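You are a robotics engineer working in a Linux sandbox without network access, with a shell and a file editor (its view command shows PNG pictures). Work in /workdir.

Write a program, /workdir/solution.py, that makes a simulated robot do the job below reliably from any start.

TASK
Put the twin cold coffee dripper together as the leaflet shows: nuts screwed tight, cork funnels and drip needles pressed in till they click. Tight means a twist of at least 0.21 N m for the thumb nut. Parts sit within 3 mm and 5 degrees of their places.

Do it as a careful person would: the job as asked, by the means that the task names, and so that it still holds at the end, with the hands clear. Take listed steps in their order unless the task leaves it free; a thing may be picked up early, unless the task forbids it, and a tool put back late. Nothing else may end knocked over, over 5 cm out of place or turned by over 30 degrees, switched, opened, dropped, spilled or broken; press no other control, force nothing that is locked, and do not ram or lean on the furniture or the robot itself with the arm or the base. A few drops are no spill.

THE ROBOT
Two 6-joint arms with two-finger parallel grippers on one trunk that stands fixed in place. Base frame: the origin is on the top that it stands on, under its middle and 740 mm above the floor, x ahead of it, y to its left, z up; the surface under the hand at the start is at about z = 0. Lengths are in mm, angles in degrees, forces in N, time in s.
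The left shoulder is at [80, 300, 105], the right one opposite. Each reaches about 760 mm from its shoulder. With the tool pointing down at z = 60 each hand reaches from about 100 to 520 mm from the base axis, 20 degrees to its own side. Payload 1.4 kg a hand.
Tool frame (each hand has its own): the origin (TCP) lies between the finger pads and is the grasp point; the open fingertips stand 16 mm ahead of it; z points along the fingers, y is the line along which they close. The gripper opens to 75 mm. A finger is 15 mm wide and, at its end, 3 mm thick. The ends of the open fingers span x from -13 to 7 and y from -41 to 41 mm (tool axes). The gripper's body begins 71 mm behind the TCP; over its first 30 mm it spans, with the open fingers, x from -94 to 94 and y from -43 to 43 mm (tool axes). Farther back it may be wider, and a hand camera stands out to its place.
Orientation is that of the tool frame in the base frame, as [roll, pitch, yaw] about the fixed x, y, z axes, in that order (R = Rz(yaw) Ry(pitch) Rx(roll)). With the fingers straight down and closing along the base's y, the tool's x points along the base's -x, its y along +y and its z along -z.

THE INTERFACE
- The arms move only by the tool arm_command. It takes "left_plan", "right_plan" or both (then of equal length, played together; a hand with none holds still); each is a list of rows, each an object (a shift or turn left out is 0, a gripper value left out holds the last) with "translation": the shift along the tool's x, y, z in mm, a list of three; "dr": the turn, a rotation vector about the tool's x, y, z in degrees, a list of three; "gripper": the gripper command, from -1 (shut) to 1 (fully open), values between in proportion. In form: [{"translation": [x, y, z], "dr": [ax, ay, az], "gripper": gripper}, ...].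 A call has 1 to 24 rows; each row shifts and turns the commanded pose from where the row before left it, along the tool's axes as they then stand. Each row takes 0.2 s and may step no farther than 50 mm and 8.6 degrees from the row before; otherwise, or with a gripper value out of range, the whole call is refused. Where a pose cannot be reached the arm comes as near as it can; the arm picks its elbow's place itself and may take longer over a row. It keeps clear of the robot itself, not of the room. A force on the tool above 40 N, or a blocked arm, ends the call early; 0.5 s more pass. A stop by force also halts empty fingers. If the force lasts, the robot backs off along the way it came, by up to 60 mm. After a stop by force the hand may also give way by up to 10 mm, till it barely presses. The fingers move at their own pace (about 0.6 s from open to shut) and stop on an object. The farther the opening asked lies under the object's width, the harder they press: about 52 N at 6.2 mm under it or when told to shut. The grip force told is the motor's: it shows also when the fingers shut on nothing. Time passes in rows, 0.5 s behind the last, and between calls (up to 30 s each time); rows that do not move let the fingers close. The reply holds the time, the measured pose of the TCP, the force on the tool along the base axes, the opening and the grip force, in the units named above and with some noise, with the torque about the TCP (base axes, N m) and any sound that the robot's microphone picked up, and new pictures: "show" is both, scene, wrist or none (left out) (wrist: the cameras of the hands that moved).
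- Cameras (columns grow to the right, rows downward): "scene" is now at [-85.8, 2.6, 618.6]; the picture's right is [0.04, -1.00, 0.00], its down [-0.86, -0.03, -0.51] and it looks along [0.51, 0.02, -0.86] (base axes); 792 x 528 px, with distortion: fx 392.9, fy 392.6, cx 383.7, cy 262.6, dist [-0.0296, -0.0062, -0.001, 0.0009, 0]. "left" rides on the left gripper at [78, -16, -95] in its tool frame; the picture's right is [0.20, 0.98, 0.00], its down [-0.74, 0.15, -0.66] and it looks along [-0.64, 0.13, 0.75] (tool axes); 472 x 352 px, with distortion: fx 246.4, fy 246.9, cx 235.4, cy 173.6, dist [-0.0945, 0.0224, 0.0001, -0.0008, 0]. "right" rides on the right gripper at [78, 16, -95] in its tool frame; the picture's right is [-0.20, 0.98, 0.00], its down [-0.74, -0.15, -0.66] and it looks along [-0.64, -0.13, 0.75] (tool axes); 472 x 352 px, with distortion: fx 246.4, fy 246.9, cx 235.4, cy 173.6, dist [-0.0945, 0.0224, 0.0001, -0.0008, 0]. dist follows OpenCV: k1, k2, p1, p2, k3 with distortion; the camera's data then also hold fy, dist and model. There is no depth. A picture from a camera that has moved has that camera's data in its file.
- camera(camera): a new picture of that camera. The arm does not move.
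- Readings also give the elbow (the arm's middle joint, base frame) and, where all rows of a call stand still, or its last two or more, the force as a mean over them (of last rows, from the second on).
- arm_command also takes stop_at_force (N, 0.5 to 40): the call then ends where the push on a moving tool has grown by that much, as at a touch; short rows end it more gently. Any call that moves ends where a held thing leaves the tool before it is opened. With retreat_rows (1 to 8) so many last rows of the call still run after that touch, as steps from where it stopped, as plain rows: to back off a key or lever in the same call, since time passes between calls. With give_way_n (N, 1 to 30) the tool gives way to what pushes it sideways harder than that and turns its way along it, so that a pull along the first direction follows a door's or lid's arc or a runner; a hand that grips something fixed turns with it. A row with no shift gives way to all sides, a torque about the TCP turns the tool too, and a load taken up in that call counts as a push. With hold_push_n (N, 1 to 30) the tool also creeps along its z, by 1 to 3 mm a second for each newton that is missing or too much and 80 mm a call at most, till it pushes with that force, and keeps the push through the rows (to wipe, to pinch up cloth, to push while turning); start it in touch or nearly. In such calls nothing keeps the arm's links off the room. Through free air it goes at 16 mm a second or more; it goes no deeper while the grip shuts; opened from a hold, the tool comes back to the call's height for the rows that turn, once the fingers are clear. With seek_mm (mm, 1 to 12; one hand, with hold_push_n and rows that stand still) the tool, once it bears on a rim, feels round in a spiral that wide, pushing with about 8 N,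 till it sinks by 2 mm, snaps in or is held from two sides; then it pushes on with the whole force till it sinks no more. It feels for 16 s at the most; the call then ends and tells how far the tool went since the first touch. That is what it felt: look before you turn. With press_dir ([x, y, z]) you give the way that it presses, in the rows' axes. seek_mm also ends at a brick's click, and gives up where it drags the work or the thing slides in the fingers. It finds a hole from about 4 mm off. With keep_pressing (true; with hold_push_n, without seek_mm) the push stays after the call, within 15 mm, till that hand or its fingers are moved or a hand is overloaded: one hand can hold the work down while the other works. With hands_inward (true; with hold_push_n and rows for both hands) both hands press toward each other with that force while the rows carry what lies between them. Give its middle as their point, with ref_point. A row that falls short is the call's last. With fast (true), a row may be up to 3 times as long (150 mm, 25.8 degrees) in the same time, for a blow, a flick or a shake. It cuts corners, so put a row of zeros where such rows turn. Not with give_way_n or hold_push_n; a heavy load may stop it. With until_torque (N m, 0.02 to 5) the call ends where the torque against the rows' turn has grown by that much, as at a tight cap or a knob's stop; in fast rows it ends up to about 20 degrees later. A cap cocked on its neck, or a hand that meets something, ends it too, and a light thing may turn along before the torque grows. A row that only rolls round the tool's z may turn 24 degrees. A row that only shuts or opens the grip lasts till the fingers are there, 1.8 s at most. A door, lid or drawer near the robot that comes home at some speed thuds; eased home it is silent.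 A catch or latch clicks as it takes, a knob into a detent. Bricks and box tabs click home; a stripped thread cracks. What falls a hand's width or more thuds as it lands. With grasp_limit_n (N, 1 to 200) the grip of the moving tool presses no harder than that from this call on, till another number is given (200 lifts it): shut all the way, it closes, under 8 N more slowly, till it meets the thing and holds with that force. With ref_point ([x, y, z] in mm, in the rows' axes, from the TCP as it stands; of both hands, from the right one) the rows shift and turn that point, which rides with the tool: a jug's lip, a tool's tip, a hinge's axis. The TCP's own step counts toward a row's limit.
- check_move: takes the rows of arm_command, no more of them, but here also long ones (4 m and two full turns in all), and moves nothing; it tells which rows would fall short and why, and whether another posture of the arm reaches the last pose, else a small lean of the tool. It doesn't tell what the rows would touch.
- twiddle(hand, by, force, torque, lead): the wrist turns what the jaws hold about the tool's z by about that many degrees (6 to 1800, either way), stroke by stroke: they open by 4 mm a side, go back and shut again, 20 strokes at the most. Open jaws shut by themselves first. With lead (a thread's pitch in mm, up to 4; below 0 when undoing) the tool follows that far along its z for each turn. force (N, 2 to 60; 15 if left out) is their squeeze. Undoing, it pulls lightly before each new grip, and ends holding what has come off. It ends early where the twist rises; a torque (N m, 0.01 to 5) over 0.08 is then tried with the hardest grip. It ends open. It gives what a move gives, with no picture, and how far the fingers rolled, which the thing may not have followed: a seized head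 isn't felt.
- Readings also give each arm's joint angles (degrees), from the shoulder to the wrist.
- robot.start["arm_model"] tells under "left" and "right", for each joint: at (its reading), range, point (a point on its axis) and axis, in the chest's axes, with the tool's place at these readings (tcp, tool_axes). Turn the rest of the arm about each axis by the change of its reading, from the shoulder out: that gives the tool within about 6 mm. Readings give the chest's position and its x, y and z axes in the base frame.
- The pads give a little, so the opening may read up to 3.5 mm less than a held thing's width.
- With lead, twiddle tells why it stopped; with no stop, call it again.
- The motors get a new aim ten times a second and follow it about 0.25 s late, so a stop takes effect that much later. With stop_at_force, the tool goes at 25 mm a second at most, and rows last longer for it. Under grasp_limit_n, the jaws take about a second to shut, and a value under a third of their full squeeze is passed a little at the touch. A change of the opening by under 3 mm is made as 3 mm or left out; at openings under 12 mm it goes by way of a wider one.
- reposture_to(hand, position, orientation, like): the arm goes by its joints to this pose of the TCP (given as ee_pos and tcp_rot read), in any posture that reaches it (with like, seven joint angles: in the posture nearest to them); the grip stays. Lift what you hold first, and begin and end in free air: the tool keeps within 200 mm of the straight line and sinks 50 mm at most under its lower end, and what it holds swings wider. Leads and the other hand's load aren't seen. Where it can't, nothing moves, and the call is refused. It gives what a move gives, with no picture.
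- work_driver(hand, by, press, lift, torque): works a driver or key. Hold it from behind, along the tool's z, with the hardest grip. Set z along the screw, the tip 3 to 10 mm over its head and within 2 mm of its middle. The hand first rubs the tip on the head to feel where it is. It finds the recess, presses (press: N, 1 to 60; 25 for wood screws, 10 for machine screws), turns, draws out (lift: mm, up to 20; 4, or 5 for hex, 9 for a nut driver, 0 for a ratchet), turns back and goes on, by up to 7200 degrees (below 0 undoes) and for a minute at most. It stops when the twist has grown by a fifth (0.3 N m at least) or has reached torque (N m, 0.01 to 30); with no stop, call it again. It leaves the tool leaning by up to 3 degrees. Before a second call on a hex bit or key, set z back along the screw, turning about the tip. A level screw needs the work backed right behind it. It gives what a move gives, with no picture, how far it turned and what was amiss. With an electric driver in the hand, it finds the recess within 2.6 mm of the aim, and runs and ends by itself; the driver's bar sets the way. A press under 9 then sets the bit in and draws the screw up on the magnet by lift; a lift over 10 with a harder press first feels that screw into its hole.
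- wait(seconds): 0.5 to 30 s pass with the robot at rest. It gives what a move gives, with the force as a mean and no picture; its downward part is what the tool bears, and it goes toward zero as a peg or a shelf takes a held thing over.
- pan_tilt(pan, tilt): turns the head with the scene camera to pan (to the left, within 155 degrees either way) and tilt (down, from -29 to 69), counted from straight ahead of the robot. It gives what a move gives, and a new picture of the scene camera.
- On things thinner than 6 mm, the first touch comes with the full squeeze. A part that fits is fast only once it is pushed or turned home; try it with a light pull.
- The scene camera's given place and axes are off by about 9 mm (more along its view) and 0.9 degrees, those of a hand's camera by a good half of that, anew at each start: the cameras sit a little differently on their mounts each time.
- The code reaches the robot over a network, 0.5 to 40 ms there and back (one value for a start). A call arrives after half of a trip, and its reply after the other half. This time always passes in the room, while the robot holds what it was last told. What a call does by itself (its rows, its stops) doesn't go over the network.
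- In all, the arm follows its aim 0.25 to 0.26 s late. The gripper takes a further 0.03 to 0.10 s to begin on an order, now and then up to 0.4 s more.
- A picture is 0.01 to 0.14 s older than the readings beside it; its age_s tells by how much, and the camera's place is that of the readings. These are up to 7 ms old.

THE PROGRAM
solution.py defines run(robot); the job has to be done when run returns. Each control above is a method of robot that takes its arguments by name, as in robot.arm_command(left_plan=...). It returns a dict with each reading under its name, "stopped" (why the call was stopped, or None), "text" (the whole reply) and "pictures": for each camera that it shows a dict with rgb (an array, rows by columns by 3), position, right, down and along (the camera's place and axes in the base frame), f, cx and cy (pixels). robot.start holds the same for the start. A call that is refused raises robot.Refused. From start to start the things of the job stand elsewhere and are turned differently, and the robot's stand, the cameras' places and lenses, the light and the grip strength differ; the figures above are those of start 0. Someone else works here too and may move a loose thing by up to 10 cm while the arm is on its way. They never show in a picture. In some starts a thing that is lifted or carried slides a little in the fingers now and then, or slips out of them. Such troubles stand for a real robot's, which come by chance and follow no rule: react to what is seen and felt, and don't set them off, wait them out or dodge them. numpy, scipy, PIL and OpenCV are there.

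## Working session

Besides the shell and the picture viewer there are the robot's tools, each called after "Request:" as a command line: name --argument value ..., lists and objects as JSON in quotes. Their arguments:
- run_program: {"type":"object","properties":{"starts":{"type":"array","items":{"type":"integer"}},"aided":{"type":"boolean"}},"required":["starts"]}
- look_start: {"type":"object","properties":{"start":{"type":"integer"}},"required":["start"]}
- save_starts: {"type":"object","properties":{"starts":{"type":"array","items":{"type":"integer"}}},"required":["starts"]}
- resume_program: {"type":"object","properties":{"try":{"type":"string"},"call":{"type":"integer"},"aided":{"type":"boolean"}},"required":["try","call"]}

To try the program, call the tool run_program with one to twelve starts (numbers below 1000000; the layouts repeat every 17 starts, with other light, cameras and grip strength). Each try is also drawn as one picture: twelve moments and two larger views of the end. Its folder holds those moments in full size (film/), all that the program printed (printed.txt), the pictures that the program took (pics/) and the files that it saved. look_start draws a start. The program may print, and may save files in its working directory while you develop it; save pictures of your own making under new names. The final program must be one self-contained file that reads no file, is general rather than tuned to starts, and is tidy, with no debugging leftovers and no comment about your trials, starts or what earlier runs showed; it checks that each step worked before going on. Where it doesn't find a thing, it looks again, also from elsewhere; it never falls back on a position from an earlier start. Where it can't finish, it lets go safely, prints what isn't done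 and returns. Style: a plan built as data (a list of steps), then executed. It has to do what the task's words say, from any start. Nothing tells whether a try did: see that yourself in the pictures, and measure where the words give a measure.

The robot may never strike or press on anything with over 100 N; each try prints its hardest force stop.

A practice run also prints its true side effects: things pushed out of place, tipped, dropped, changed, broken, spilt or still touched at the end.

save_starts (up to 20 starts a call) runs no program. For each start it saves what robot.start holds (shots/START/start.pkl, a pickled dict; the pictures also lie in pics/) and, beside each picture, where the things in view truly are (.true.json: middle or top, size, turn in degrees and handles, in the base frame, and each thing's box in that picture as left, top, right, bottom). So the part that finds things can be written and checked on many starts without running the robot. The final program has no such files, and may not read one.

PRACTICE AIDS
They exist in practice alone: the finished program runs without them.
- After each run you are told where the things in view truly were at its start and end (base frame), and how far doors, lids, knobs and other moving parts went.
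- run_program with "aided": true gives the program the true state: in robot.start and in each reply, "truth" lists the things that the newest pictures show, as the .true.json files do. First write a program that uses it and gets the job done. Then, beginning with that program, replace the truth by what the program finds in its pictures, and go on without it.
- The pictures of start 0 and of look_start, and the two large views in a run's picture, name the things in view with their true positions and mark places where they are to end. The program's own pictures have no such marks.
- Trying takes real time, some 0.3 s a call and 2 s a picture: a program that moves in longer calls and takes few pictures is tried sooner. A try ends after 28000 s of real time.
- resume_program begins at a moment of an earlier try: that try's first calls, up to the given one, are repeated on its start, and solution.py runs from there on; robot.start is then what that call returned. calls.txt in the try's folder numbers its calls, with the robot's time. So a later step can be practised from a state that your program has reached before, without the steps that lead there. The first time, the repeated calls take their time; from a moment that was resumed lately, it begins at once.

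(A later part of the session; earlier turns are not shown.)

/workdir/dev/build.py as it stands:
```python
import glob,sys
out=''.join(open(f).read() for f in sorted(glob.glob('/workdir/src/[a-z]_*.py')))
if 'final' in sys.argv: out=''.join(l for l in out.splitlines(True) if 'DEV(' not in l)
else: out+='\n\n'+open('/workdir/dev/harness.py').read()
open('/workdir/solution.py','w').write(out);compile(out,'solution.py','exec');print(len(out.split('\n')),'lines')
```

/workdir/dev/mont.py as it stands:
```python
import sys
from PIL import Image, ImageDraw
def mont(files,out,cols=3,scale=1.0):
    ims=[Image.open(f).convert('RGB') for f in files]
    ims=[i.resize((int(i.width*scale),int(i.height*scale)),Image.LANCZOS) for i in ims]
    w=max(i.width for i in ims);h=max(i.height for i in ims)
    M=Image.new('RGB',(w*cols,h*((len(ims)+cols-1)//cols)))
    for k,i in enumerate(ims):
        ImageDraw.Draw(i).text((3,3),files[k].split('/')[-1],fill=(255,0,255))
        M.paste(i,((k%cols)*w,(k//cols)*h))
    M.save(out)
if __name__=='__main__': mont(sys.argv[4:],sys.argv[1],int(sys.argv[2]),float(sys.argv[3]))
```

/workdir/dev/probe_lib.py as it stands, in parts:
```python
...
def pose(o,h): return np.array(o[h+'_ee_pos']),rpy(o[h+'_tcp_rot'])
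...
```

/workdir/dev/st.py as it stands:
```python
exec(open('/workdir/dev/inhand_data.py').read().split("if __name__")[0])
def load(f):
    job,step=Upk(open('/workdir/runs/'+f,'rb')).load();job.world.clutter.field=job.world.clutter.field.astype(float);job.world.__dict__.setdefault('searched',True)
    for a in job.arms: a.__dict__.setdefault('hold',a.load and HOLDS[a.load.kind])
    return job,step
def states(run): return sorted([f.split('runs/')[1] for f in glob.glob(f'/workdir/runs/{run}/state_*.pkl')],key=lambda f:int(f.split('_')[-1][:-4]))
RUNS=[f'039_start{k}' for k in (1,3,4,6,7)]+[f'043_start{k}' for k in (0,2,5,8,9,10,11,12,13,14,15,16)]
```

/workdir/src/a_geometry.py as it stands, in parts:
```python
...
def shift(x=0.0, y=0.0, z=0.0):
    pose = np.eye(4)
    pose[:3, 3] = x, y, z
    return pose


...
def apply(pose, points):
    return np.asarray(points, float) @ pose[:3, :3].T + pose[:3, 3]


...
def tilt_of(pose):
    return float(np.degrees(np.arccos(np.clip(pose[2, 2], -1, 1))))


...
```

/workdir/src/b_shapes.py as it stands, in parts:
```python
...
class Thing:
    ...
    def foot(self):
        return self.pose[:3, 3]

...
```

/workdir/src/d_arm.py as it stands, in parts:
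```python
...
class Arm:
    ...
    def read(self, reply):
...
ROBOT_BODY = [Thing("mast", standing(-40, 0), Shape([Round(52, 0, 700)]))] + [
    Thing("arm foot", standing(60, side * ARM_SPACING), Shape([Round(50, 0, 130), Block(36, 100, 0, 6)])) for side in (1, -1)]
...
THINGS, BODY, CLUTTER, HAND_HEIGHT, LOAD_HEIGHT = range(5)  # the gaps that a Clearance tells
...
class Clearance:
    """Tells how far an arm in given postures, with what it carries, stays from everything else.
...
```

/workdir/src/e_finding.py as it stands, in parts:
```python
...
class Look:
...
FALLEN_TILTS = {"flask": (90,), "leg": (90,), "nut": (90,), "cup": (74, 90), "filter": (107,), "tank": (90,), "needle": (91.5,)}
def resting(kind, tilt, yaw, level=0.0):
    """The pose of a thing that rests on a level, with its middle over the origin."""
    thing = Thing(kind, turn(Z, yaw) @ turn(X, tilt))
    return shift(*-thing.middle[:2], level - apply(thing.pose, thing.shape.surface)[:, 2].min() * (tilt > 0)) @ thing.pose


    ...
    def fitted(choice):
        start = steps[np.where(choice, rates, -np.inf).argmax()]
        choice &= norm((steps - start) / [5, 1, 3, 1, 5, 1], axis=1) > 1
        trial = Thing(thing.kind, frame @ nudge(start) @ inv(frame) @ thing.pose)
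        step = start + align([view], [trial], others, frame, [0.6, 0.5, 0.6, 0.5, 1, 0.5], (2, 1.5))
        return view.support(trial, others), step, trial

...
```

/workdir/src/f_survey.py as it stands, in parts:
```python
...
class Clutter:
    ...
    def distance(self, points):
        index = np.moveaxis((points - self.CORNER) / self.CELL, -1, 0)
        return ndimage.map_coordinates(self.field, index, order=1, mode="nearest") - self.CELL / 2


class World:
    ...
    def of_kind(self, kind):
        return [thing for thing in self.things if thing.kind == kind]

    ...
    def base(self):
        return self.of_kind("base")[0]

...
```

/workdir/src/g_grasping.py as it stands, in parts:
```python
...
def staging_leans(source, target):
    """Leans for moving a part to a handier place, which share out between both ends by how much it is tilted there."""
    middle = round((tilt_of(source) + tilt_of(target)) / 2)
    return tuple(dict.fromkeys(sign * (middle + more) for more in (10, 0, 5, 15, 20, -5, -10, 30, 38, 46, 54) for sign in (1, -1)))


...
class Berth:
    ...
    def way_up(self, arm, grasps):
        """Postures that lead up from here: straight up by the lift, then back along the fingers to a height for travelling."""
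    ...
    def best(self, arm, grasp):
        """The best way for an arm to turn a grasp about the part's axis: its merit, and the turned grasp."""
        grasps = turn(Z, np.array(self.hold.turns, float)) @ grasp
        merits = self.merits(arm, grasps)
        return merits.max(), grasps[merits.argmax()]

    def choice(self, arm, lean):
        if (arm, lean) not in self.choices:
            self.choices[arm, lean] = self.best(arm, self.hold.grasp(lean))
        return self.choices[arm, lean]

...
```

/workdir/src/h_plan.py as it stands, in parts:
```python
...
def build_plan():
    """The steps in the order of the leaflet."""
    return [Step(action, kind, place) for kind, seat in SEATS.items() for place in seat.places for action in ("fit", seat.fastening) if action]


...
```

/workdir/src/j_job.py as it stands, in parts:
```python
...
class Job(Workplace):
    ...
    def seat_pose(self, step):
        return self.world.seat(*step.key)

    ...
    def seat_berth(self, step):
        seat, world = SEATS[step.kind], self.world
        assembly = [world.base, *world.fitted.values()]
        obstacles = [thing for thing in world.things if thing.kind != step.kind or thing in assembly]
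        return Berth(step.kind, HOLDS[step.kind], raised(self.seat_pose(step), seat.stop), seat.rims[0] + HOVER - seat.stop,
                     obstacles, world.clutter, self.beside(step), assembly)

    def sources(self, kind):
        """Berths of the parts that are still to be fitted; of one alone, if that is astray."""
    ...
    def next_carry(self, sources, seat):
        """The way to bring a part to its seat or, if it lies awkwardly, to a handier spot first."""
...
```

```bash
cd /workdir; cat > dev/sim_erect.py <<'E'
exec(open('/workdir/dev/st.py').read())
rng=np.random.default_rng(1)
for kind in sys.argv[1].split(','):
  res=[]
  for run in RUNS[::2]*2:
    job,_=load(states(run)[0]);w=job.world;t0=time.time()
    for step in build_plan():
        if step.action!='fit': continue
        th=[t for t in w.of_kind(step.kind) if t not in w.fitted.values()][0]
        if step.kind==kind: break
        th.pose=job.seat_pose(step);w.fitted[step.key]=th
    p0=th.foot.copy()
    for k in range(300):
        p=p0*[1,1,0]+np.r_[rng.normal(0,50,2),0];th.pose=shift(*p)@resting(kind,FALLEN_TILTS[kind][0],rng.uniform(0,360))
        S=apply(th.pose,th.shape.surface)
        if min(o.distance(S).min() for o in w.things+ROBOT_BODY if o is not th)>2 and w.clutter.distance(S).min()>-10: break
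    out=[]
    for hop in range(5):
        src,seat=job.sources(kind),job.seat_berth(step)
        try: c=job.next_carry(src,seat)
        except Trouble as e: out.append('FAIL');break
        if c.source.close[0] is not th: out.append('other');break
        if c.arm is not job.arm: job.arms.reverse()
        out.append(f"{'seat' if c.target is seat else 'lay' if tilt_of(c.target.pose)>45 else 'up'}({c.merit:.0f},L{180-tilt_of(c.grasp):.0f})")
        if c.target is seat: break
        th.pose=c.target.pose
    print(kind,run,(p-[0,w.base.foot[1],0]).round(),round(time.time()-t0,1),*out,flush=True)
E
export OMP_NUM_THREADS=1 OPENBLAS_NUM_THREADS=1; (python3 dev/sim_erect.py flask,leg,nut > /tmp/e1.txt &  python3 dev/sim_erect.py cup,filter,tank,needle > /tmp/e2.txt; wait); cat /tmp/e1.txt /tmp/e2.txt | sed 's/0[34][39]_start//' | cut -c1-110
```

```text
flask 1 [ 144. -178.    0.] 7.1 lay(8,L100) up(38,L40) seat(57,L22)
flask 4 [212. 393.   0.] 3.4 up(7,L60) seat(59,L15)
flask 7 [ 271. -279.    0.] 7.4 lay(-6,L90) up(42,L45) seat(58,L15)
flask 2 [144.  77.   0.] 3.8 lay(2,L90) up(43,L45) seat(53,L38)
flask 8 [457. 258.   0.] 5.5 lay(-0,L95) up(46,L60) seat(58,L15)
flask 10 [286. 297.   0.] 2.6 up(7,L50) seat(56,L15)
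flask 12 [ 385. -191.    0.] 2.2 lay(13,L95) up(47,L50) seat(57,L22)
flask 14 [ 382. -209.    0.] 0.7 up(39,L55) seat(59,L15)
flask 16 [244. 370.   0.] 0.5 up(36,L35) seat(58,L15)
flask 1 [ 122. -214.    0.] 0.7 up(32,L55) seat(57,L22)
flask 4 [252. 378.   0.] 1.8 lay(15,L105) up(49,L65) seat(59,L15)
flask 7 [ 314. -349.    0.] 2.5 up(10,L55) other
flask 2 [104. 119.   0.] 0.5 FAIL
flask 8 [540. 265.   0.] 9.5 lay(-4,L100) up(48,L60) seat(58,L15)
flask 10 [241. 298.   0.] 4.2 lay(9,L90) up(44,L65) other
flask 12 [ 382. -190.    0.] 0.7 up(29,L50) seat(57,L22)
flask 14 [ 291. -202.    0.] 2.0 lay(8,L90) up(44,L40) seat(58,L15)
flask 16 [264. 333.   0.] 0.6 up(29,L60) seat(59,L15)
leg 1 [514.  19.   0.] 0.6 FAIL
leg 4 [496. 114.   0.] 0.6 FAIL
leg 7 [408. 124.   0.] 0.7 FAIL
leg 2 [467.  72.   0.] 3.5 lay(-9,L128) up(34,L75) seat(47,L18)
leg 8 [487. 144.   0.] 14.2 lay(-45,L110) up(40,L75) seat(47,L18)
leg 10 [383.  98.   0.] 0.6 FAIL
leg 12 [546. 108.   0.] 12.1 lay(-14,L100) up(36,L65) seat(53,L18)
leg 14 [506.  21.   0.] 0.7 FAIL
leg 16 [558.  26.   0.] 0.6 FAIL
leg 1 [455. 179.   0.] 4.1 lay(1,L85) lay(-2,L85) up(41,L75) seat(51,L18)
leg 4 [567. 140.   0.] 4.1 lay(-32,L136) up(41,L65) other
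leg 7 [456. 181.   0.] 7.5 lay(-5,L90) up(39,L55) other
leg 2 [563. 109.   0.] 4.4 lay(-28,L120) up(34,L75) seat(47,L18)
leg 8 [485. 139.   0.] 14.6 lay(-45,L120) up(40,L75) seat(47,L18)
leg 10 [427.   1.   0.] 0.6 FAIL
leg 12 [473.  44.   0.] 0.6 FAIL
leg 14 [473. -66.   0.] 0.6 FAIL
leg 16 [530. -65.   0.] 0.5 FAIL
nut 1 [273. 218.   0.] 2.4 lay(7,L100) up(41,L45) seat(52,L22)
nut 4 [169. 219.   0.] 0.7 up(44,L45) seat(54,L22)
nut 7 [187. 120.   0.] 4.2 lay(-4,L100) up(35,L50) seat(55,L22)
nut 2 [ 181. -134.    0.] 0.9 up(40,L45) seat(55,L22)
nut 8 [114. -58.   0.] 0.6 FAIL
nut 10 [206. 287.   0.] 3.6 lay(1,L85) up(30,L40) seat(52,L22)
nut 12 [226.  52.   0.] 10.5 lay(2,L90) up(37,L45) seat(50,L22)
nut 14 [208. 109.   0.] 2.9 lay(12,L100) up(43,L45) seat(53,L22)
nut 16 [250.  77.   0.] 0.6 up(35,L50) seat(55,L22)
nut 1 [170. 184.   0.] 2.9 lay(7,L100) up(41,L45) seat(52,L22)
nut 4 [136. 237.   0.] 2.1 lay(11,L95) up(44,L50) seat(54,L22)
nut 7 [122. 151.   0.] 0.4 FAIL
nut 2 [ 174. -187.    0.] 0.9 up(27,L45) seat(55,L22)
nut 8 [181.  16.   0.] 0.9 up(32,L50) seat(54,L22)
nut 10 [276. 247.   0.] 0.7 up(44,L50) seat(55,L22)
nut 12 [108. 134.   0.] 1.1 up(23,L50) seat(51,L22)
nut 14 [268.  49.   0.] 0.7 up(41,L50) seat(55,L22)
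nut 16 [215.  57.   0.] 3.7 lay(7,L90) up(42,L45) other
cup 1 [ 285. -184.    0.] 1.4 FAIL
cup 4 [515. 291.   0.] 5.5 lay(1,L84) up(35,L32) seat(59,L28)
cup 7 [ 112. -325.    0.] 1.0 up(43,L37) seat(58,L28)
cup 2 [ 507. -294.    0.] 6.9 up(1,L67) seat(53,L35)
cup 8 [119. -81.   0.] 4.2 lay(10,L94) up(39,L47) seat(57,L28)
cup 10 [330. 316.   0.] 0.2 up(49,L47) seat(59,L28)
cup 12 [185. 399.   0.] 0.3 up(49,L37) seat(59,L28)
cup 14 [518. 300.   0.] 1.5 lay(5,L104) up(49,L42) seat(59,L28)
cup 16 [ 379. -200.    0.] 0.4 up(49,L47) seat(59,L28)
cup 1 [ 307. -208.    0.] 0.5 up(49,L47) seat(59,L28)
cup 4 [475. 319.   0.] 0.6 up(22,L37) seat(58,L28)
cup 7 [ 165. -358.    0.] 1.3 up(19,L47) seat(55,L28)
cup 2 [ 452. -252.    0.] 0.7 up(36,L67) seat(56,L28)
cup 8 [204. -70.   0.] 0.4 up(48,L37) seat(58,L28)
cup 10 [328. 254.   0.] 0.3 up(49,L47) seat(59,L28)
cup 12 [157. 333.   0.] 0.4 up(46,L57) seat(59,L28)
cup 14 [461. 337.   0.] 0.3 up(49,L37) seat(59,L28)
cup 16 [ 288. -193.    0.] 0.6 up(43,L52) seat(59,L28)
filter 1 [ 406. -279.    0.] 3.7 lay(6,L117) up(43,L64) other
filter 4 [498. 202.   0.] 2.6 lay(3,L107) up(42,L64) seat(56,L35)
filter 7 [ 382. -227.    0.] 1.1 up(24,L69) seat(55,L35)
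filter 2 [419. 181.   0.] 0.6 FAIL
filter 8 [ 593. -278.    0.] 12.5 lay(-7,L153) up(42,L64) seat(55,L35)
filter 10 [ 186. -188.    0.] 0.8 FAIL
filter 12 [403. 257.   0.] 3.4 lay(3,L117) up(38,L64) other
filter 14 [153. 226.   0.] 3.6 lay(11,L107) up(44,L64) seat(55,L35)
filter 16 [ 163. -289.    0.] 2.3 lay(10,L117) up(45,L64) seat(55,L35)
filter 1 [ 464. -244.    0.] 3.0 lay(6,L117) up(43,L64) other
filter 4 [451. 164.   0.] 0.7 FAIL
filter 7 [ 420. -198.    0.] 10.4 lay(-0,L102) up(36,L59) seat(55,L35)
filter 2 [512. 213.   0.] 1.0 up(33,L59) seat(56,L35)
filter 8 [ 502. -247.    0.] 12.5 lay(-6,L137) up(17,L59) other
filter 10 [ 120. -257.    0.] 0.5 FAIL
filter 12 [434. 250.   0.] 0.7 up(35,L59) seat(55,L35)
filter 14 [257. 191.   0.] 0.5 up(35,L59) seat(55,L35)
filter 16 [ 186. -305.    0.] 3.2 lay(4,L127) up(41,L64) seat(55,L35)
tank 1 [485. 310.   0.] 1.8 lay(9,L100) up(45,L45) seat(54,L50)
tank 4 [ 474. -289.    0.] 1.9 lay(16,L90) up(48,L55) seat(58,L35)
tank 7 [540. 354.   0.] 1.4 lay(9,L120) up(47,L45) seat(56,L35)
tank 2 [ 225. -328.    0.] 0.6 up(35,L65) seat(56,L35)
tank 8 [  60. -199.    0.] 0.4 up(48,L55) seat(55,L35)
tank 10 [ 506. -311.    0.] 0.4 up(45,L50) seat(57,L42)
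tank 12 [563. 381.   0.] 2.5 lay(7,L120) up(40,L65) seat(58,L35)
tank 14 [553. 411.   0.] 0.3 up(27,L45) seat(59,L35)
tank 16 [423. 160.   0.] 0.5 up(33,L45) seat(58,L35)
tank 1 [410. 293.   0.] 0.4 up(40,L65) seat(58,L35)
tank 4 [ 547. -263.    0.] 4.5 lay(8,L100) up(31,L35) seat(58,L35)
tank 7 [606. 340.   0.] 2.2 up(5,L55) seat(59,L35)
tank 2 [ 350. -362.    0.] 3.1 lay(1,L90) up(44,L55) other
tank 8 [  57. -142.    0.] 2.7 lay(-5,L100) up(37,L65) seat(57,L35)
tank 10 [ 483. -310.    0.] 0.4 up(47,L45) seat(57,L42)
tank 12 [508. 353.   0.] 0.4 up(47,L55) seat(59,L35)
tank 14 [618. 287.   0.] 0.4 up(40,L45) seat(59,L35)
tank 16 [379. 220.   0.] 0.8 up(30,L65) seat(59,L35)
needle 1 [ 155. -149.    0.] 1.0 lay(-2,L97) seat(30,L66)
needle 4 [ 206. -265.    0.] 0.7 lay(5,L102) seat(44,L54)
needle 7 [ 252. -210.    0.] 0.5 FAIL
needle 2 [ 176. -185.    0.] 0.6 FAIL
needle 8 [ 184. -219.    0.] 0.8 lay(4,L102) seat(39,L66)
needle 10 [104. -33.   0.] 0.2 seat(41,L58)
needle 12 [ 146. -157.    0.] 0.1 seat(31,L66)
needle 14 [ 193. -165.    0.] 0.4 FAIL
needle 16 [ 194. -257.    0.] 3.4 lay(4,L102) seat(37,L66)
needle 1 [ 182. -137.    0.] 1.3 lay(4,L102) seat(42,L62)
needle 4 [ 197. -155.    0.] 0.1 seat(45,L54)
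needle 7 [ 262. -211.    0.] 0.8 lay(7,L92) seat(42,L66)
needle 2 [ 212. -115.    0.] 0.8 lay(4,L92) seat(39,L62)
needle 8 [ 159. -189.    0.] 1.1 lay(8,L92) seat(43,L62)
needle 10 [ 297. -192.    0.] 0.1 seat(25,L66)
needle 12 [ 209. -142.    0.] 0.9 lay(6,L102) seat(38,L66)
needle 14 [ 240. -163.    0.] 0.1 seat(21,L66)
needle 16 [ 308. -301.    0.] 0.9 lay(10,L92) seat(45,L54)
```

```bash
cd /workdir; grep -h "^STEP" runs/043_start12/log.txt runs/043_start5/log.txt runs/043_start14/log.txt runs/039_start4/log.txt | cut -c1-80; echo "{'resume':['043_start12/state_37.pkl','043_start5/state_91.pkl','043_start14/state_146.pkl','043_start9/state_435.pkl','043_start11/state_280.pkl'],'steps':2}" > dev/conf.txt; python3 dev/build.py
```

```text
STEP fit the left flask state_23.pkl sim 81.8 real 121
STEP fit the left flask state_37.pkl sim 124.2 real 176
STEP fit the right flask state_53.pkl sim 153.6 real 228
STEP fit the left flask state_21.pkl sim 80.0 real 118
STEP fit the right flask state_36.pkl sim 115.3 real 167
STEP fit the left cork state_51.pkl sim 143.3 real 213
STEP press the left cork state_65.pkl sim 172.8 real 259
STEP fit the right cork state_76.pkl sim 188.8 real 282
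STEP fit the right cork state_91.pkl sim 219.8 real 329
STEP fit the left flask state_24.pkl sim 93.5 real 131
STEP fit the right flask state_39.pkl sim 122.9 real 176
STEP fit the left cork state_54.pkl sim 150.0 real 218
STEP press the left cork state_68.pkl sim 179.0 real 261
STEP fit the right cork state_78.pkl sim 193.7 real 277
STEP press the right cork state_94.pkl sim 221.6 real 329
STEP fit the left leg state_107.pkl sim 238.7 real 349
STEP fit the right leg state_122.pkl sim 266.7 real 393
STEP fit the shelf state_138.pkl sim 297.7 real 648
STEP fit the shelf state_146.pkl sim 313.5 real 667
STEP fit the left flask state_21.pkl sim 78.1 real 109
STEP fit the left flask state_35.pkl sim 112.4 real 147
STEP fit the right flask state_50.pkl sim 140.0 real 185
STEP fit the right flask state_89.pkl sim 309.8 real 372
STEP fit the right flask state_124.pkl sim 463.7 real 526
STEP fit the right flask state_156.pkl sim 603.9 real 652
STEP fit the right flask state_189.pkl sim 751.2 real 801
2468 lines
```

Request:
resume_program --try "043_start12" --call 37 --aided true

```text
start 12: the program ran to its end; ended at 336 s after 92 calls; force stops 1, the hardest at 40 N; side effects: none; picture: runs/044_start12/film.png
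truly, at the start (base frame, mm): dripper shelf middle [245.0, 70.0, 17.0], turned -90.0 degrees; dripper leg middle [490.0, 120.0, 76.0], turned -90.0 degrees; coffee flask middle [532.0, 351.0, 36.0], turned -130.0 degrees; grounds cup middle [207.0, 459.0, 34.0], turned -34.0 degrees; mesh filter middle [406.0, 339.0, 30.0], turned -125.0 degrees; water tank middle [568.0, 444.0, 48.0], turned -60.0 degrees; tank lid middle [481.0, 196.0, 8.0], turned -70.0 degrees; dripper leg middle [490.0, 20.0, 76.0], turned -90.0 degrees; coffee flask middle [400.0, -132.0, 36.0], turned 75.0 degrees; grounds cup middle [508.0, -236.0, 34.0], turned -15.0 degrees; mesh filter middle [106.0, -88.0, 30.0], turned -176.0 degrees; water tank middle [414.0, -224.0, 48.0], turned 160.0 degrees; tank lid middle [159.0, -193.0, 8.0], turned 148.0 degrees; cork funnel middle [161.0, 258.0, 8.0], turned -64.0 degrees; thumb nut middle [158.0, 170.0, 8.0], turned 134.0 degrees; drip needle middle [230.0, -117.0, 52.0], turned 90.0 degrees
truly, at the end (base frame, mm): dripper shelf middle [245.0, 70.0, 17.0], turned -90.0 degrees; dripper leg middle [490.0, 120.0, 76.0], turned -90.0 degrees; coffee flask middle [371.0, 19.0, 55.0], turned 72.0 degrees; grounds cup middle [207.0, 459.0, 34.0], turned -34.0 degrees; mesh filter middle [406.0, 339.0, 30.0], turned -125.0 degrees; water tank middle [568.0, 444.0, 48.0], turned -60.0 degrees; tank lid middle [481.0, 196.0, 8.0], turned -70.0 degrees; dripper leg middle [490.0, 20.0, 76.0], turned -90.0 degrees; coffee flask middle [371.0, 121.0, 55.0], turned 115.0 degrees; grounds cup middle [508.0, -236.0, 34.0], turned -15.0 degrees; mesh filter middle [106.0, -88.0, 30.0], turned -176.0 degrees; water tank middle [414.0, -224.0, 48.0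], turned 160.0 degrees; tank lid middle [159.0, -193.0, 8.0], turned 148.0 degrees; cork funnel middle [161.0, 258.0, 8.0], turned -64.0 degrees; thumb nut middle [158.0, 170.0, 8.0], turned 134.0 degrees; drip needle middle [230.0, -117.0, 52.0], turned 90.0 degrees
```

```bash
cd /workdir; grep -v "^  #" runs/044_start12/log.txt | cut -c1-220 | head -90; grep "stopped" runs/044_start12/log.txt | cut -c1-400
```

```text
STEP fit the left flask state_37.pkl sim 0 real 0
search ['flask'] [465.41 274.86  15.  ]
route 1 [ 10.77  25.56  68.45  82.87  19.65 -67.86]
   pic v001_search.jpg
fallen flask [(np.float64(0.41), array([467.55, 366.35,  27.  ]), 90), (np.float64(0.37), array([467.56, 366.29,  27.  ]), 90), (np.float64(0.18), array([478.31, 357.2 ,  27.  ]), 90), (np.float64(0.17), array([468.19, 3
route 1 [ -7.03  23.86  68.55  83.97 -16.53  92.69]
route 1 [  2.33  23.75  64.85  82.05 -10.06 -46.27]
free 0 [468.   364.47  25.72] 90.0 [np.float64(50.45629079926473), np.float64(49.878794437918884)]
free 0 [468.06 364.06  26.09] 91.68 [np.float64(46.373022462395916), np.float64(52.331268091062675)]
free 0 [468.05 364.06  26.03] 91.67 [np.float64(46.35502037421414), np.float64(52.10474587279031)]
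free 180 [467.98 364.48  25.76] 90.0 [np.float64(35.679383482600834), np.float64(16.454952661781043)]
free 180 [468.   364.04  26.02] 88.31 [np.float64(40.20023573007163), np.float64(17.892693229813545)]
free 180 [467.99 364.04  25.99] 88.31 [np.float64(40.209236597875105), np.float64(17.96772466924282)]
examined flask [467.55 366.35  27.  ] [468.   364.47  25.72] 90.0 0.35
   truth flask [467.0, 354.0, 27.0] [-11.0, 65.0] tilt 90 yaw -177.0 | believed-true [ 1.   10.47] 36.7 tilt 90.0
   pic v002_examine.jpg
   pic v003_examine.jpg
take flask [470.26 328.54  25.72] left 12.53 100.0 93.6 to [140.  56.  27.] 90.0
route 1 [ 10.93  17.19  80.53  69.49  -9.1  -83.21]
review flask [470.26 328.54  25.72] [-0.66  3.61  0.  ] 0.35
review tank [567.46 454.68   0.  ] [0.14 4.2  0.  ] 0.67
review filter [407.3  348.13  -0.  ] [-1.07  3.69 -0.  ] 0.68
   pic v004_approach.jpg
review flask [469.6  332.15  25.72] [-0.05 -0.19  0.  ] 0.35
pinpoint [ 0.02  0.32 -0.41]
   pic v005_look.jpg
   truth flask [467.0, 354.0, 27.0] [-11.0, 65.0] tilt 90 yaw -177.0 | believed-true [-0.27 14.18] 36.3 tilt 90.0
TROUBLE fit the left flask the left arm was stopped in row 2 (left hand): the force on the tool passed its limit at 40 N (the readings are from after the stop); the commanded pose is now the measured one
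STEP fit the left flask state_51.pkl sim 158.2 real 48
take flask [469.55 331.96  25.72] left 10.55 105.0 94.42 to [140.  56.  27.] 90.0
route 1 [  8.05  16.54  81.33  69.65 -14.39 -86.87]
review flask [469.55 331.96  25.72] [-20.47  -6.65   0.  ] 0.22
review tank [567.6  458.88   0.  ] [ 1.13 -1.62  0.  ] 0.66
   pic v006_approach.jpg
take flask [449.09 325.32  25.72] left 7.72 110.0 93.53 to [140.  56.  27.] 90.0
route 1 [  3.05  12.03  87.26  69.52 -20.78 -91.23]
review flask [449.09 325.32  25.72] [-0.25  0.73  0.  ] 0.29
review tank [568.73 457.26   0.  ] [-0.71 -0.23  0.  ] 0.62
review filter [406.23 351.82  -0.  ] [ 0.11 -0.79  0.  ] 0.61
review nut [272.12 385.41   0.  ] [-1.79  1.84  0.  ] 0.81
   pic v007_approach.jpg
review flask [448.83 326.05  25.72] [-2.47  5.99  0.  ] 0.25
pinpoint [ 0.28  0.6  -1.28]
   pic v008_look.jpg
   truth flask [447.0, 349.0, 27.0] [-5.0, 59.0] tilt 90 yaw -177.0 | believed-true [-2.67 19.56] 29.4 tilt 90.0
gripped 53.8 [-0.23  0.06 -1.25  0.11  0.13 -0.1 ]
inhand [-2.09 -0.01  1.77 -0.08 -1.88 -0.  ] 36.65 [-2.    0.   -5.32 -0.   -1.68 -0.  ] 75.57
   truth flask [445.0, 319.0, 127.0] [97.0, 156.0] tilt 89 yaw -176.0 | believed-true [ 0.7  17.26] 27.6 tilt 89.1
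   pic v009_inhand.jpg
SLID [ 0.37 -5.31  0.17] 38.92
bring 28.89 -90.0
route 2 [-74.62  -2.94 102.88  60.32   6.51  13.81]
inhand [ 0.24  0.12 -0.1  -0.19  0.38 -0.01] 81.61 [ 1.63 -0.26 -0.29 -0.04  3.89  0.01] 80.02
   truth flask [137.0, 45.0, 138.0] [108.0, 167.0] tilt 92 yaw 1.0 | believed-true [3.5  4.03] 31.8 tilt 90.7
   pic v010_inhand.jpg
inhand [ 0.11  0.07 -0.17 -0.04  0.15 -0.  ] 86.51 [ 1.34 -0.28 -0.48 -0.07  3.94  0.01] 71.28
   truth flask [137.0, 17.0, 57.0] [28.0, 86.0] tilt 91 yaw 0.0 | believed-true [2.32 3.84] 30.5 tilt 89.8
   pic v011_inhand.jpg
poise [-0.49 -0.48  1.86]
lower [-0.41 -0.16  1.97 -0.26  0.04 -0.12] -5 -1.5
route 3 [135.  20.  55.  75.   0.   0.]
take flask [139.59  55.84  27.  ] right 40.19 50.0 90.0 to [ 340. -240.    0.] 0.0
route 3 [ 59.73 -34.11 130.33  49.13 -19.64 -22.73]
review flask [139.59  55.84  27.  ] [-6.16 -2.88  0.  ] 0.37
review nut [160.51 176.02  -0.  ] [-0.68 12.32  0.  ] 0.16
lost nut [160.51 176.02  -0.  ]
   pic v012_approach.jpg
search ['nut'] [160.51 176.02  15.  ]
route 5 [ 55.6   16.38  92.43  55.17 -33.16 110.78]
found nut [160.04 176.41   0.  ] 0.88
   pic v013_search.jpg
take flask [133.42  52.96  27.  ] right 43.19 50.0 91.88 to [ 340. -240.    0.] 0.0
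route 4 [ 59.07 -34.41 130.33  50.17 -21.13 -24.92]
review flask [133.42  52.96  27.  ] [ 1.16 -0.06  0.  ] 0.3
   pic v014_approach.jpg
review flask [134.58  52.9   27.  ] [0.33 3.63 0.  ] 0.41
pinpoint [ 0.03  0.19 -0.16]
   pic v015_look.jpg
   truth flask [133.0, 15.0, 27.0] [-4.0, 59.0] tilt 90 yaw 0.0 | believed-true [2.41 5.72] 30.8 tilt 90.0
gripped 52.8 [-1.19 -0.05 -0.43 -0.18 -0.07  0.02]
inhand [-0.06 -0.06 -0.16 -0.46 -0.28 -0.  ] 36.61 [-0.53 -0.15 -2.57 -0.07  2.25 -0.  ] 53.22
   truth flask [128.0, -59.0, 129.0] [96.0, 161.0] tilt 88 yaw 0.0 | believed-true [5.09 5.42] 31.4 tilt 88.0
   pic v016_inhand.jpg
bring 20.73 110.54
route 4 [ 58.38   0.72 110.6   81.69  43.56 -33.88]
inhand [-0.26 -0.19 -0.24 -0.16  2.01  0.  ] 62.86 [-0.46 -0.08 -2.64 -0.17  2.01  0.  ] 61.18
   truth flask [280.0, -175.0, 144.0] [96.0, 192.0] tilt 30 yaw 27.0 | believed-true [7.76 5.92] 16.5 tilt 30.6
   pic v017_inhand.jpg
inhand [-0.32 -0.13 -0.09 -0.27  1.9   0.01] 62.71 [-0.09 -0.31  2.44 -0.17  1.95  0.  ] 63.65
   truth flask [332.0, -241.0, 64.0] [28.0, 101.0] tilt 1 yaw 30.0 | believed-true [7.31 6.32] -1.2 tilt 0.7
  #48 arm_command left t=154.2 real=1.6 rows=5 F=[1.7, -0.3, 4.5] w=0.0 {'stopped': 'stopped in row 2 (left hand): the force on the tool passed its limit at 40 N (the readings are from after the stop); the commanded pose is now the measured one', 'stops so far': '1, the hardest at 40 N', 'stopped in row 2 (left hand)': 'the force on the tool passed its limit at 40 N (the readings are from after th
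TROUBLE fit the left flask the left arm was stopped in row 2 (left hand): the force on the tool passed its limit at 40 N (the readings are from after the stop); the commanded pose is now the measured one
```

```bash
cd /workdir; sed -n '/v005_look/,/^take/p' runs/044_start12/log.txt | cut -c1-200; grep FINAL runs/044_start12/log.txt | cut -c1-400; cd runs/044_start12; python3 ../../dev/mont.py /tmp/m.jpg 3 0.6 v001* v002* v003* v004* v005* v006* v007* v008* v009*
```

```text
   pic v005_look.jpg
   truth flask [467.0, 354.0, 27.0] [-11.0, 65.0] tilt 90 yaw -177.0 | believed-true [-0.27 14.18] 36.3 tilt 90.0
  #44 arm_command left t=151.0 real=1.8 rows=4 F=[0.1, -3.3, 12.1] w=74.6 
  #45 arm_command left t=151.7 real=0.9 rows=1 F=[3.6, -6.9, 22.8] w=74.4 
  #46 arm_command left t=152.4 real=0.9 rows=1 F=[2.7, -10.6, 26.1] w=74.4 
  #47 arm_command left t=153.2 real=0.9 rows=1 F=[4.8, -11.8, 26.0] w=74.4 
  #48 arm_command left t=154.2 real=1.6 rows=5 F=[1.7, -0.3, 4.5] w=0.0 {'stopped': 'stopped in row 2 (left hand): the force on the tool passed its limit at 40 N (the readings are from after the stop)
TROUBLE fit the left flask the left arm was stopped in row 2 (left hand): the force on the tool passed its limit at 40 N (the readings are from after the stop); the commanded pose is now the measured 
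  #49 reposture_to left t=154.9 real=1.3 rows=0 F=[-1.1, -0.3, -0.2] w=0.0 {'stops so far': '1, the hardest at 40 N'}
  #50 arm_command left t=156.4 real=2.9 rows=4 F=[-0.2, -0.6, 0.7] w=34.1 {'stops so far': '1, the hardest at 40 N'}
  #51 arm_command left t=158.2 real=2.6 rows=6 F=[1.9, 0.1, 0.8] w=34.1 {'stops so far': '1, the hardest at 40 N'}
STEP fit the left flask state_51.pkl sim 158.2 real 48
take flask [469.55 331.96  25.72] left 10.55 105.0 94.42 to [140.  56.  27.] 90.0
FINAL [('shelf', [245.0, 70.0, 17.0], 0), ('leg', [490.0, 120.0, 76.0], 0), ('flask', [371.0, 19.0, 55.0], 0), ('cup', [207.0, 459.0, 34.0], 0), ('filter', [406.0, 339.0, 30.0], 0), ('tank', [568.0, 444.0, 48.0], 0), ('lid', [481.0, 196.0, 8.0], 0), ('leg', [490.0, 20.0, 76.0], 0), ('flask', [371.0, 121.0, 55.0], 0), ('cup', [508.0, -236.0, 34.0], 0), ('filter', [106.0, -88.0, 30.0], 0), ('tank', 
```

View /tmp/m.jpg

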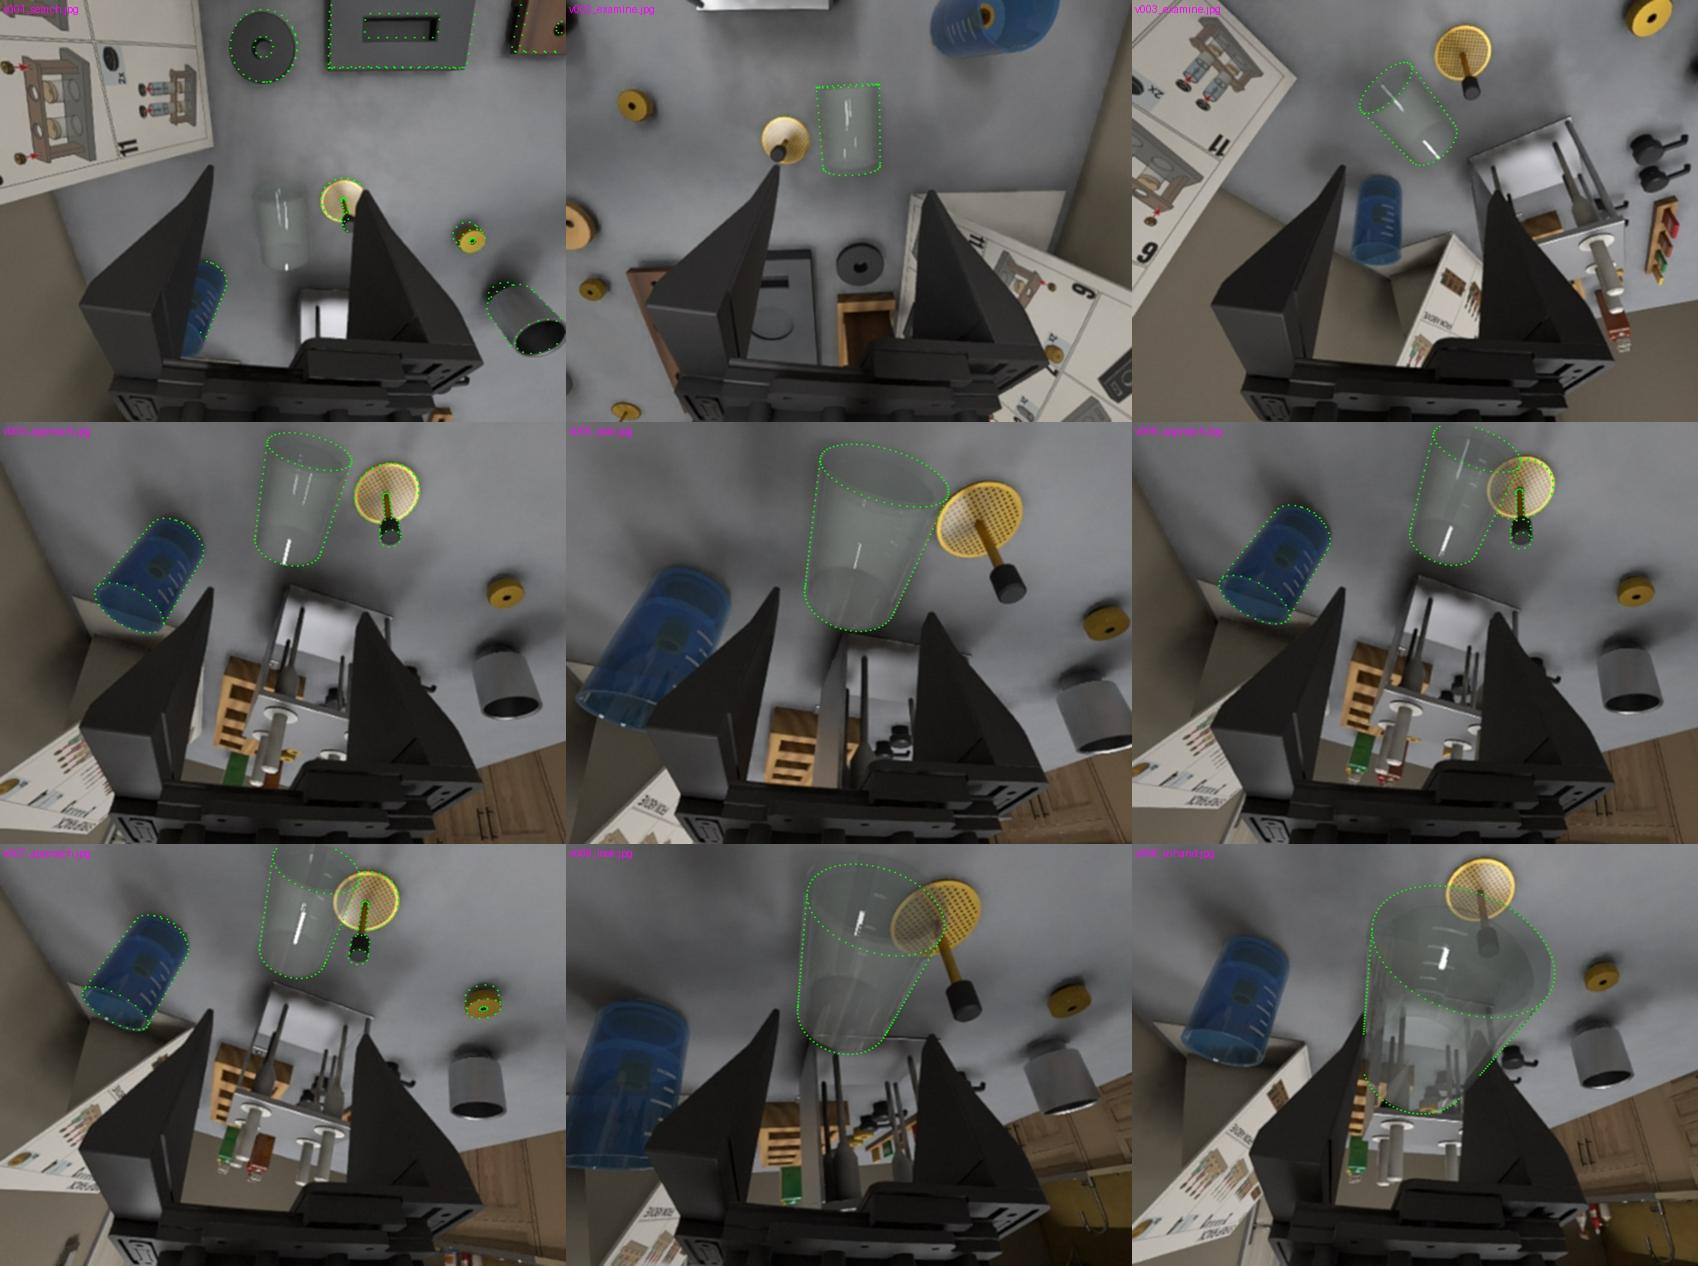

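```bash
cd /workdir; cat > dev/sim_room.py <<'E'
exec(open('/workdir/dev/st.py').read())
def room(b,arm,g):
    way=b.way_up(arm,g);return Clearance(arm,b.obstacles,b.clutter,b.hold.opening,None,b.close)(way[[0,-6,-4,-1]]).min(0)[CLUTTER]
for run in RUNS:
    job,_=load(states(run)[0]);w=job.world;out=[]
    for step in build_plan():
        if step.action!='fit': continue
        for hop in range(4):
            src,seat=job.sources(step.kind),job.seat_berth(step)
            c=job.next_carry(src,seat);th=c.source.close[0]
            r=room(c.source,c.arm,c.grasp),room(c.target,c.arm,c.target.best(c.arm,c.grasp)[1])
            if min(r)<8: out.append(f'{step.kind}{(th.foot-w.base.foot*[0,1,0])[:2].round()}:{r[0]:.0f},{r[1]:.0f}')
            if c.arm is not job.arm: job.arms.reverse()
            if c.target is seat: break
            th.pose=c.target.pose
        if step.kind=='shelf': w.things.append(Thing('shelf rest',th.pose@shift(z=-12)))
        th.pose=job.seat_pose(step);w.fitted[step.key]=th
    print(run,' '.join(out),flush=True)
E
export OMP_NUM_THREADS=1 OPENBLAS_NUM_THREADS=1; python3 dev/sim_room.py; cat > /tmp/c.py <<'E'
exec(open('/workdir/dev/st.py').read())
job,_=load('044_start12/state_51.pkl');w=job.world
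src,seat=job.sources('flask'),job.seat_berth(build_plan()[0]);s=src[0]
for arm in job.arms:
  for lean in staging_leans(s.pose,s.pose):
    m,g=s.choice(arm,lean)
    if m>-900: way=s.way_up(arm,g);print(arm.name,lean,round(m,1),Clearance(arm,s.obstacles,s.clutter,75,None,s.close)(way[[0,-6,-4,-1]]).min(0))
E
python3 /tmp/c.py
```

```text
039_start1 cork[ 615. -290.]:-0,60
039_start3 flask[ 316. -329.]:5,60 cup[539. 383.]:-16,60 cup[539. 383.]:-16,60
039_start4 filter[ 675. -289.]:-27,60
039_start6 tank[ 644. -307.]:-15,60
039_start7 lid[ 464. -138.]:7,24
043_start0 tank[ 655. -299.]:-22,60 lid[ 481. -126.]:-5,60
043_start2 flask[ 670. -297.]:6,60 cup[559. 383.]:-2,60
043_start5 
043_start8 filter[ 625. -278.]:1,60
043_start9 cup[ 579. -267.]:-18,60
043_start10 tank[605. 308.]:1,60 lid[ 637. -276.]:-0,60
043_start11 
043_start12 
043_start13 
043_start14 cork[ 628. -260.]:6,60 tank[600. 267.]:1,60
043_start15 cup[512. 382.]:-29,60 lid[546. 267.]:-17,60
043_start16 flask[279. 374.]:5,60 tank[ 577. -279.]:1,60 lid[ 475. -123.]:7,59
left 100 4.5 [ 16.46  60.   -24.47  12.19  12.19]
left -100 2.3 [ 16.04  60.   -27.89  14.62  14.62]
left 90 -6.7 [ 16.27  60.   -43.93  13.21  13.21]
left -90 -8.5 [ 15.21  60.   -46.16  13.21  13.21]
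left 95 -2.3 [ 16.61  60.   -36.23  12.65  12.65]
left -95 -4.7 [ 15.41  60.   -39.73  13.87  13.87]
left 105 10.2 [ 13.22  60.   -13.25  11.83  11.83]
left -105 12.4 [ 15.88  60.   -10.92  15.45  15.45]
left 110 11.3 [ 9.54 60.   -4.84 11.57 11.57]
left -110 16.7 [15.44 60.   -3.43 15.33 15.33]
left 85 -9.9 [ 16.09  60.   -49.05  13.87  13.87]
left -85 -6.5 [ 15.11  60.   -42.48  12.65  12.65]
left 80 -515.4 [ 16.09  60.   -58.01  14.62  14.62]
left -80 -4.2 [ 15.32  60.   -38.17  12.19  12.19]
left 120 12.9 [10.85 60.   16.13  4.57  4.57]
left -120 23.3 [15.36 60.   16.01 14.85 14.85]
left 128 6.3 [ 7.02 60.   10.24  4.74  4.74]
left -128 16.6 [ 9.8  60.    8.18 14.71 14.71]
left -136 10.8 [13.8  60.    3.82  6.26  6.26]
left -144 -495.8 [-1.24 60.    4.54 -5.01 -5.01]
```

```bash
cd /workdir; grep -v "^  #" runs/044_start12/log.txt | cut -c1-200 | sed -n '91,150p'; cd runs/044_start12; python3 ../../dev/mont.py /tmp/m.jpg 3 0.5 v012* v014* v015* v016* v017* v018*
```

```text
   pic v018_inhand.jpg
poise [ 0.69  7.52 -1.13]
poise [ 0.07  3.41 -3.33]
poise [-1.57  0.71 -2.5 ]
lower [ 0.04  0.37 -1.11 -0.03 -0.21 -0.12] -5 -1.5
take flask [ 405.73 -123.79    0.  ] right 56.79 22.0 10.0 to [373.31 128.02  19.  ] 0.0
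route 1 [27.92  8.37 85.25 67.16  5.88 17.98]
review flask [ 405.73 -123.79    0.  ] [-0.37 -0.64 -0.  ] 0.32
   pic v019_approach.jpg
review flask [ 405.36 -124.43    0.  ] [-0.68 -0.4   0.  ] 0.36
pinpoint [ 1.89  0.23 -1.81]
   pic v020_look.jpg
   truth flask [400.0, -132.0, 36.0] [0.0, 72.0] tilt 0 yaw 75.0 | believed-true [6.57 7.4 ] -1.8 tilt 0.0
gripped 53.5 [-3.54 -0.69 -3.   -0.08 -0.71  0.17]
inhand [ 1.58 -0.02  0.1  -0.04 -0.48 -0.  ] 27.1 [  2.04   0.05 -15.    -0.1  -14.03  -0.02] 18.82
   truth flask [370.0, -139.0, 143.0] [106.0, 179.0] tilt 1 yaw 75.0 | believed-true [4.9  8.31] -0.9 tilt 0.7
   pic v021_inhand.jpg
bring 29.4 50.54
route 2 [52.73 27.01 62.9  60.11 -0.1   3.45]
inhand [ 1.89  0.22 -0.01 -0.15 -0.07  0.02] 27.95 [ 0.15  0.12 -2.02  0.05 -4.07  0.01] 27.05
   truth flask [337.0, 87.0, 148.0] [107.0, 189.0] tilt 9 yaw 116.0 | believed-true [3.14 8.16] 3.2 tilt 8.6
   pic v022_inhand.jpg
inhand [ 2.35 -0.2   0.92 -0.29  1.96 -0.  ] 51.55 [ 2.72 -0.18  1.62 -0.09  3.58 -0.01] 45.25
   truth flask [365.0, 126.0, 71.0] [34.0, 107.0] tilt 1 yaw 116.0 | believed-true [3.85 6.83] -1.6 tilt 0.6
   pic v023_inhand.jpg
locate [ 0.24 -1.08 -2.2   0.43 -0.37 -0.2 ] 0.88 {}
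   pic v024_seat.jpg
goal [0. 0. 0.] [ 0.25 -1.06 -2.21  0.43 -0.37 -0.2 ]
poise [-5.16  3.8  -4.58]
poise [-1.    0.02 -8.83]
poise [ 0.69  1.05 -3.82]
poise [1.98 3.12 1.01]
poise [2.49 3.31 3.88]
lower [ 0.68  0.56  1.88  0.26 -0.19 -0.05] -2.0 3.0
locate [-2.67  0.55 -1.6  -0.15 -0.31 -0.18] 0.91 {}
   pic v025_seat.jpg
VERIFY fit the left flask [ 3.33 -0.88 -4.13 -1.97  2.79 -0.  ] 0.35 0.33
   pic v026_verify.jpg
   truth flask [371.0, 121.0, 55.0] [19.0, 91.0] tilt 0 yaw 115.0 | believed-true [2.31 7.02] -0.0 tilt 0.0
STEP fit the right flask state_109.pkl sim 293.5 real 275
take flask [ 340.04 -239.62    0.  ] right 54.73 15.0 0.54 to [374.25  28.02  19.  ] 0.0
route 1 [11.01 -4.97 98.27 73.96  1.94 11.38]
review flask [ 340.04 -239.62    0.  ] [-2.08  0.69  0.  ] 0.3
review tank [ 420.12 -215.61   -0.  ] [-0.62 -1.65  0.  ] 0.62
   pic v027_approach.jpg
review flask [ 337.96 -238.94    0.  ] [0.09 1.28 0.  ] 0.21
pinpoint [ 1.08 -0.91 -1.37]
   pic v028_look.jpg
   truth flask [332.0, -245.0, 36.0] [0.0, 72.0] tilt 0 yaw 29.0 | believed-true [7.12 6.43] -1.4 tilt 0.0
gripped 53.3 [-0.49 -0.33 -1.22  0.02 -0.01 -0.03]
inhand [-0.2   0.02  0.97 -0.02 -1.44 -0.  ] 47.28 [-1.57  0.21  2.59 -0.22 -1.94 -0.01] 45.22
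   truth flask [311.0, -246.0, 137.0] [100.0, 174.0] tilt 1 yaw 29.0 | believed-true [7.27 8.32] -0.4 tilt 1.2
   pic v029_inhand.jpg
bring 29.33 40.54
route 2 [44.95 18.5  73.2  64.86  0.14  5.65]
inhand [ 1.79 -0.22 -0.83 -0.19 -0.04 -0.01] 46.94 [-1.68  0.13  2.89 -0.33 -1.76 -0.02] 41.16
   truth flask [342.0, -2.0, 143.0] [102.0, 185.0] tilt 8 yaw 72.0 | believed-true [3.35 7.4 ] 4.1 tilt 8.6
   pic v030_inhand.jpg
inhand [ 0.24 -0.18  0.63 -0.17 -0.64 -0.  ] 56.23 [-1.75  0.11  0.65 -0.46 -3.56 -0.03] 47.68
   truth flask [367.0, 25.0, 69.0] [33.0, 105.0] tilt 1 yaw 73.0 | believed-true [4.73 7.28] -1.8 tilt 0.3
```

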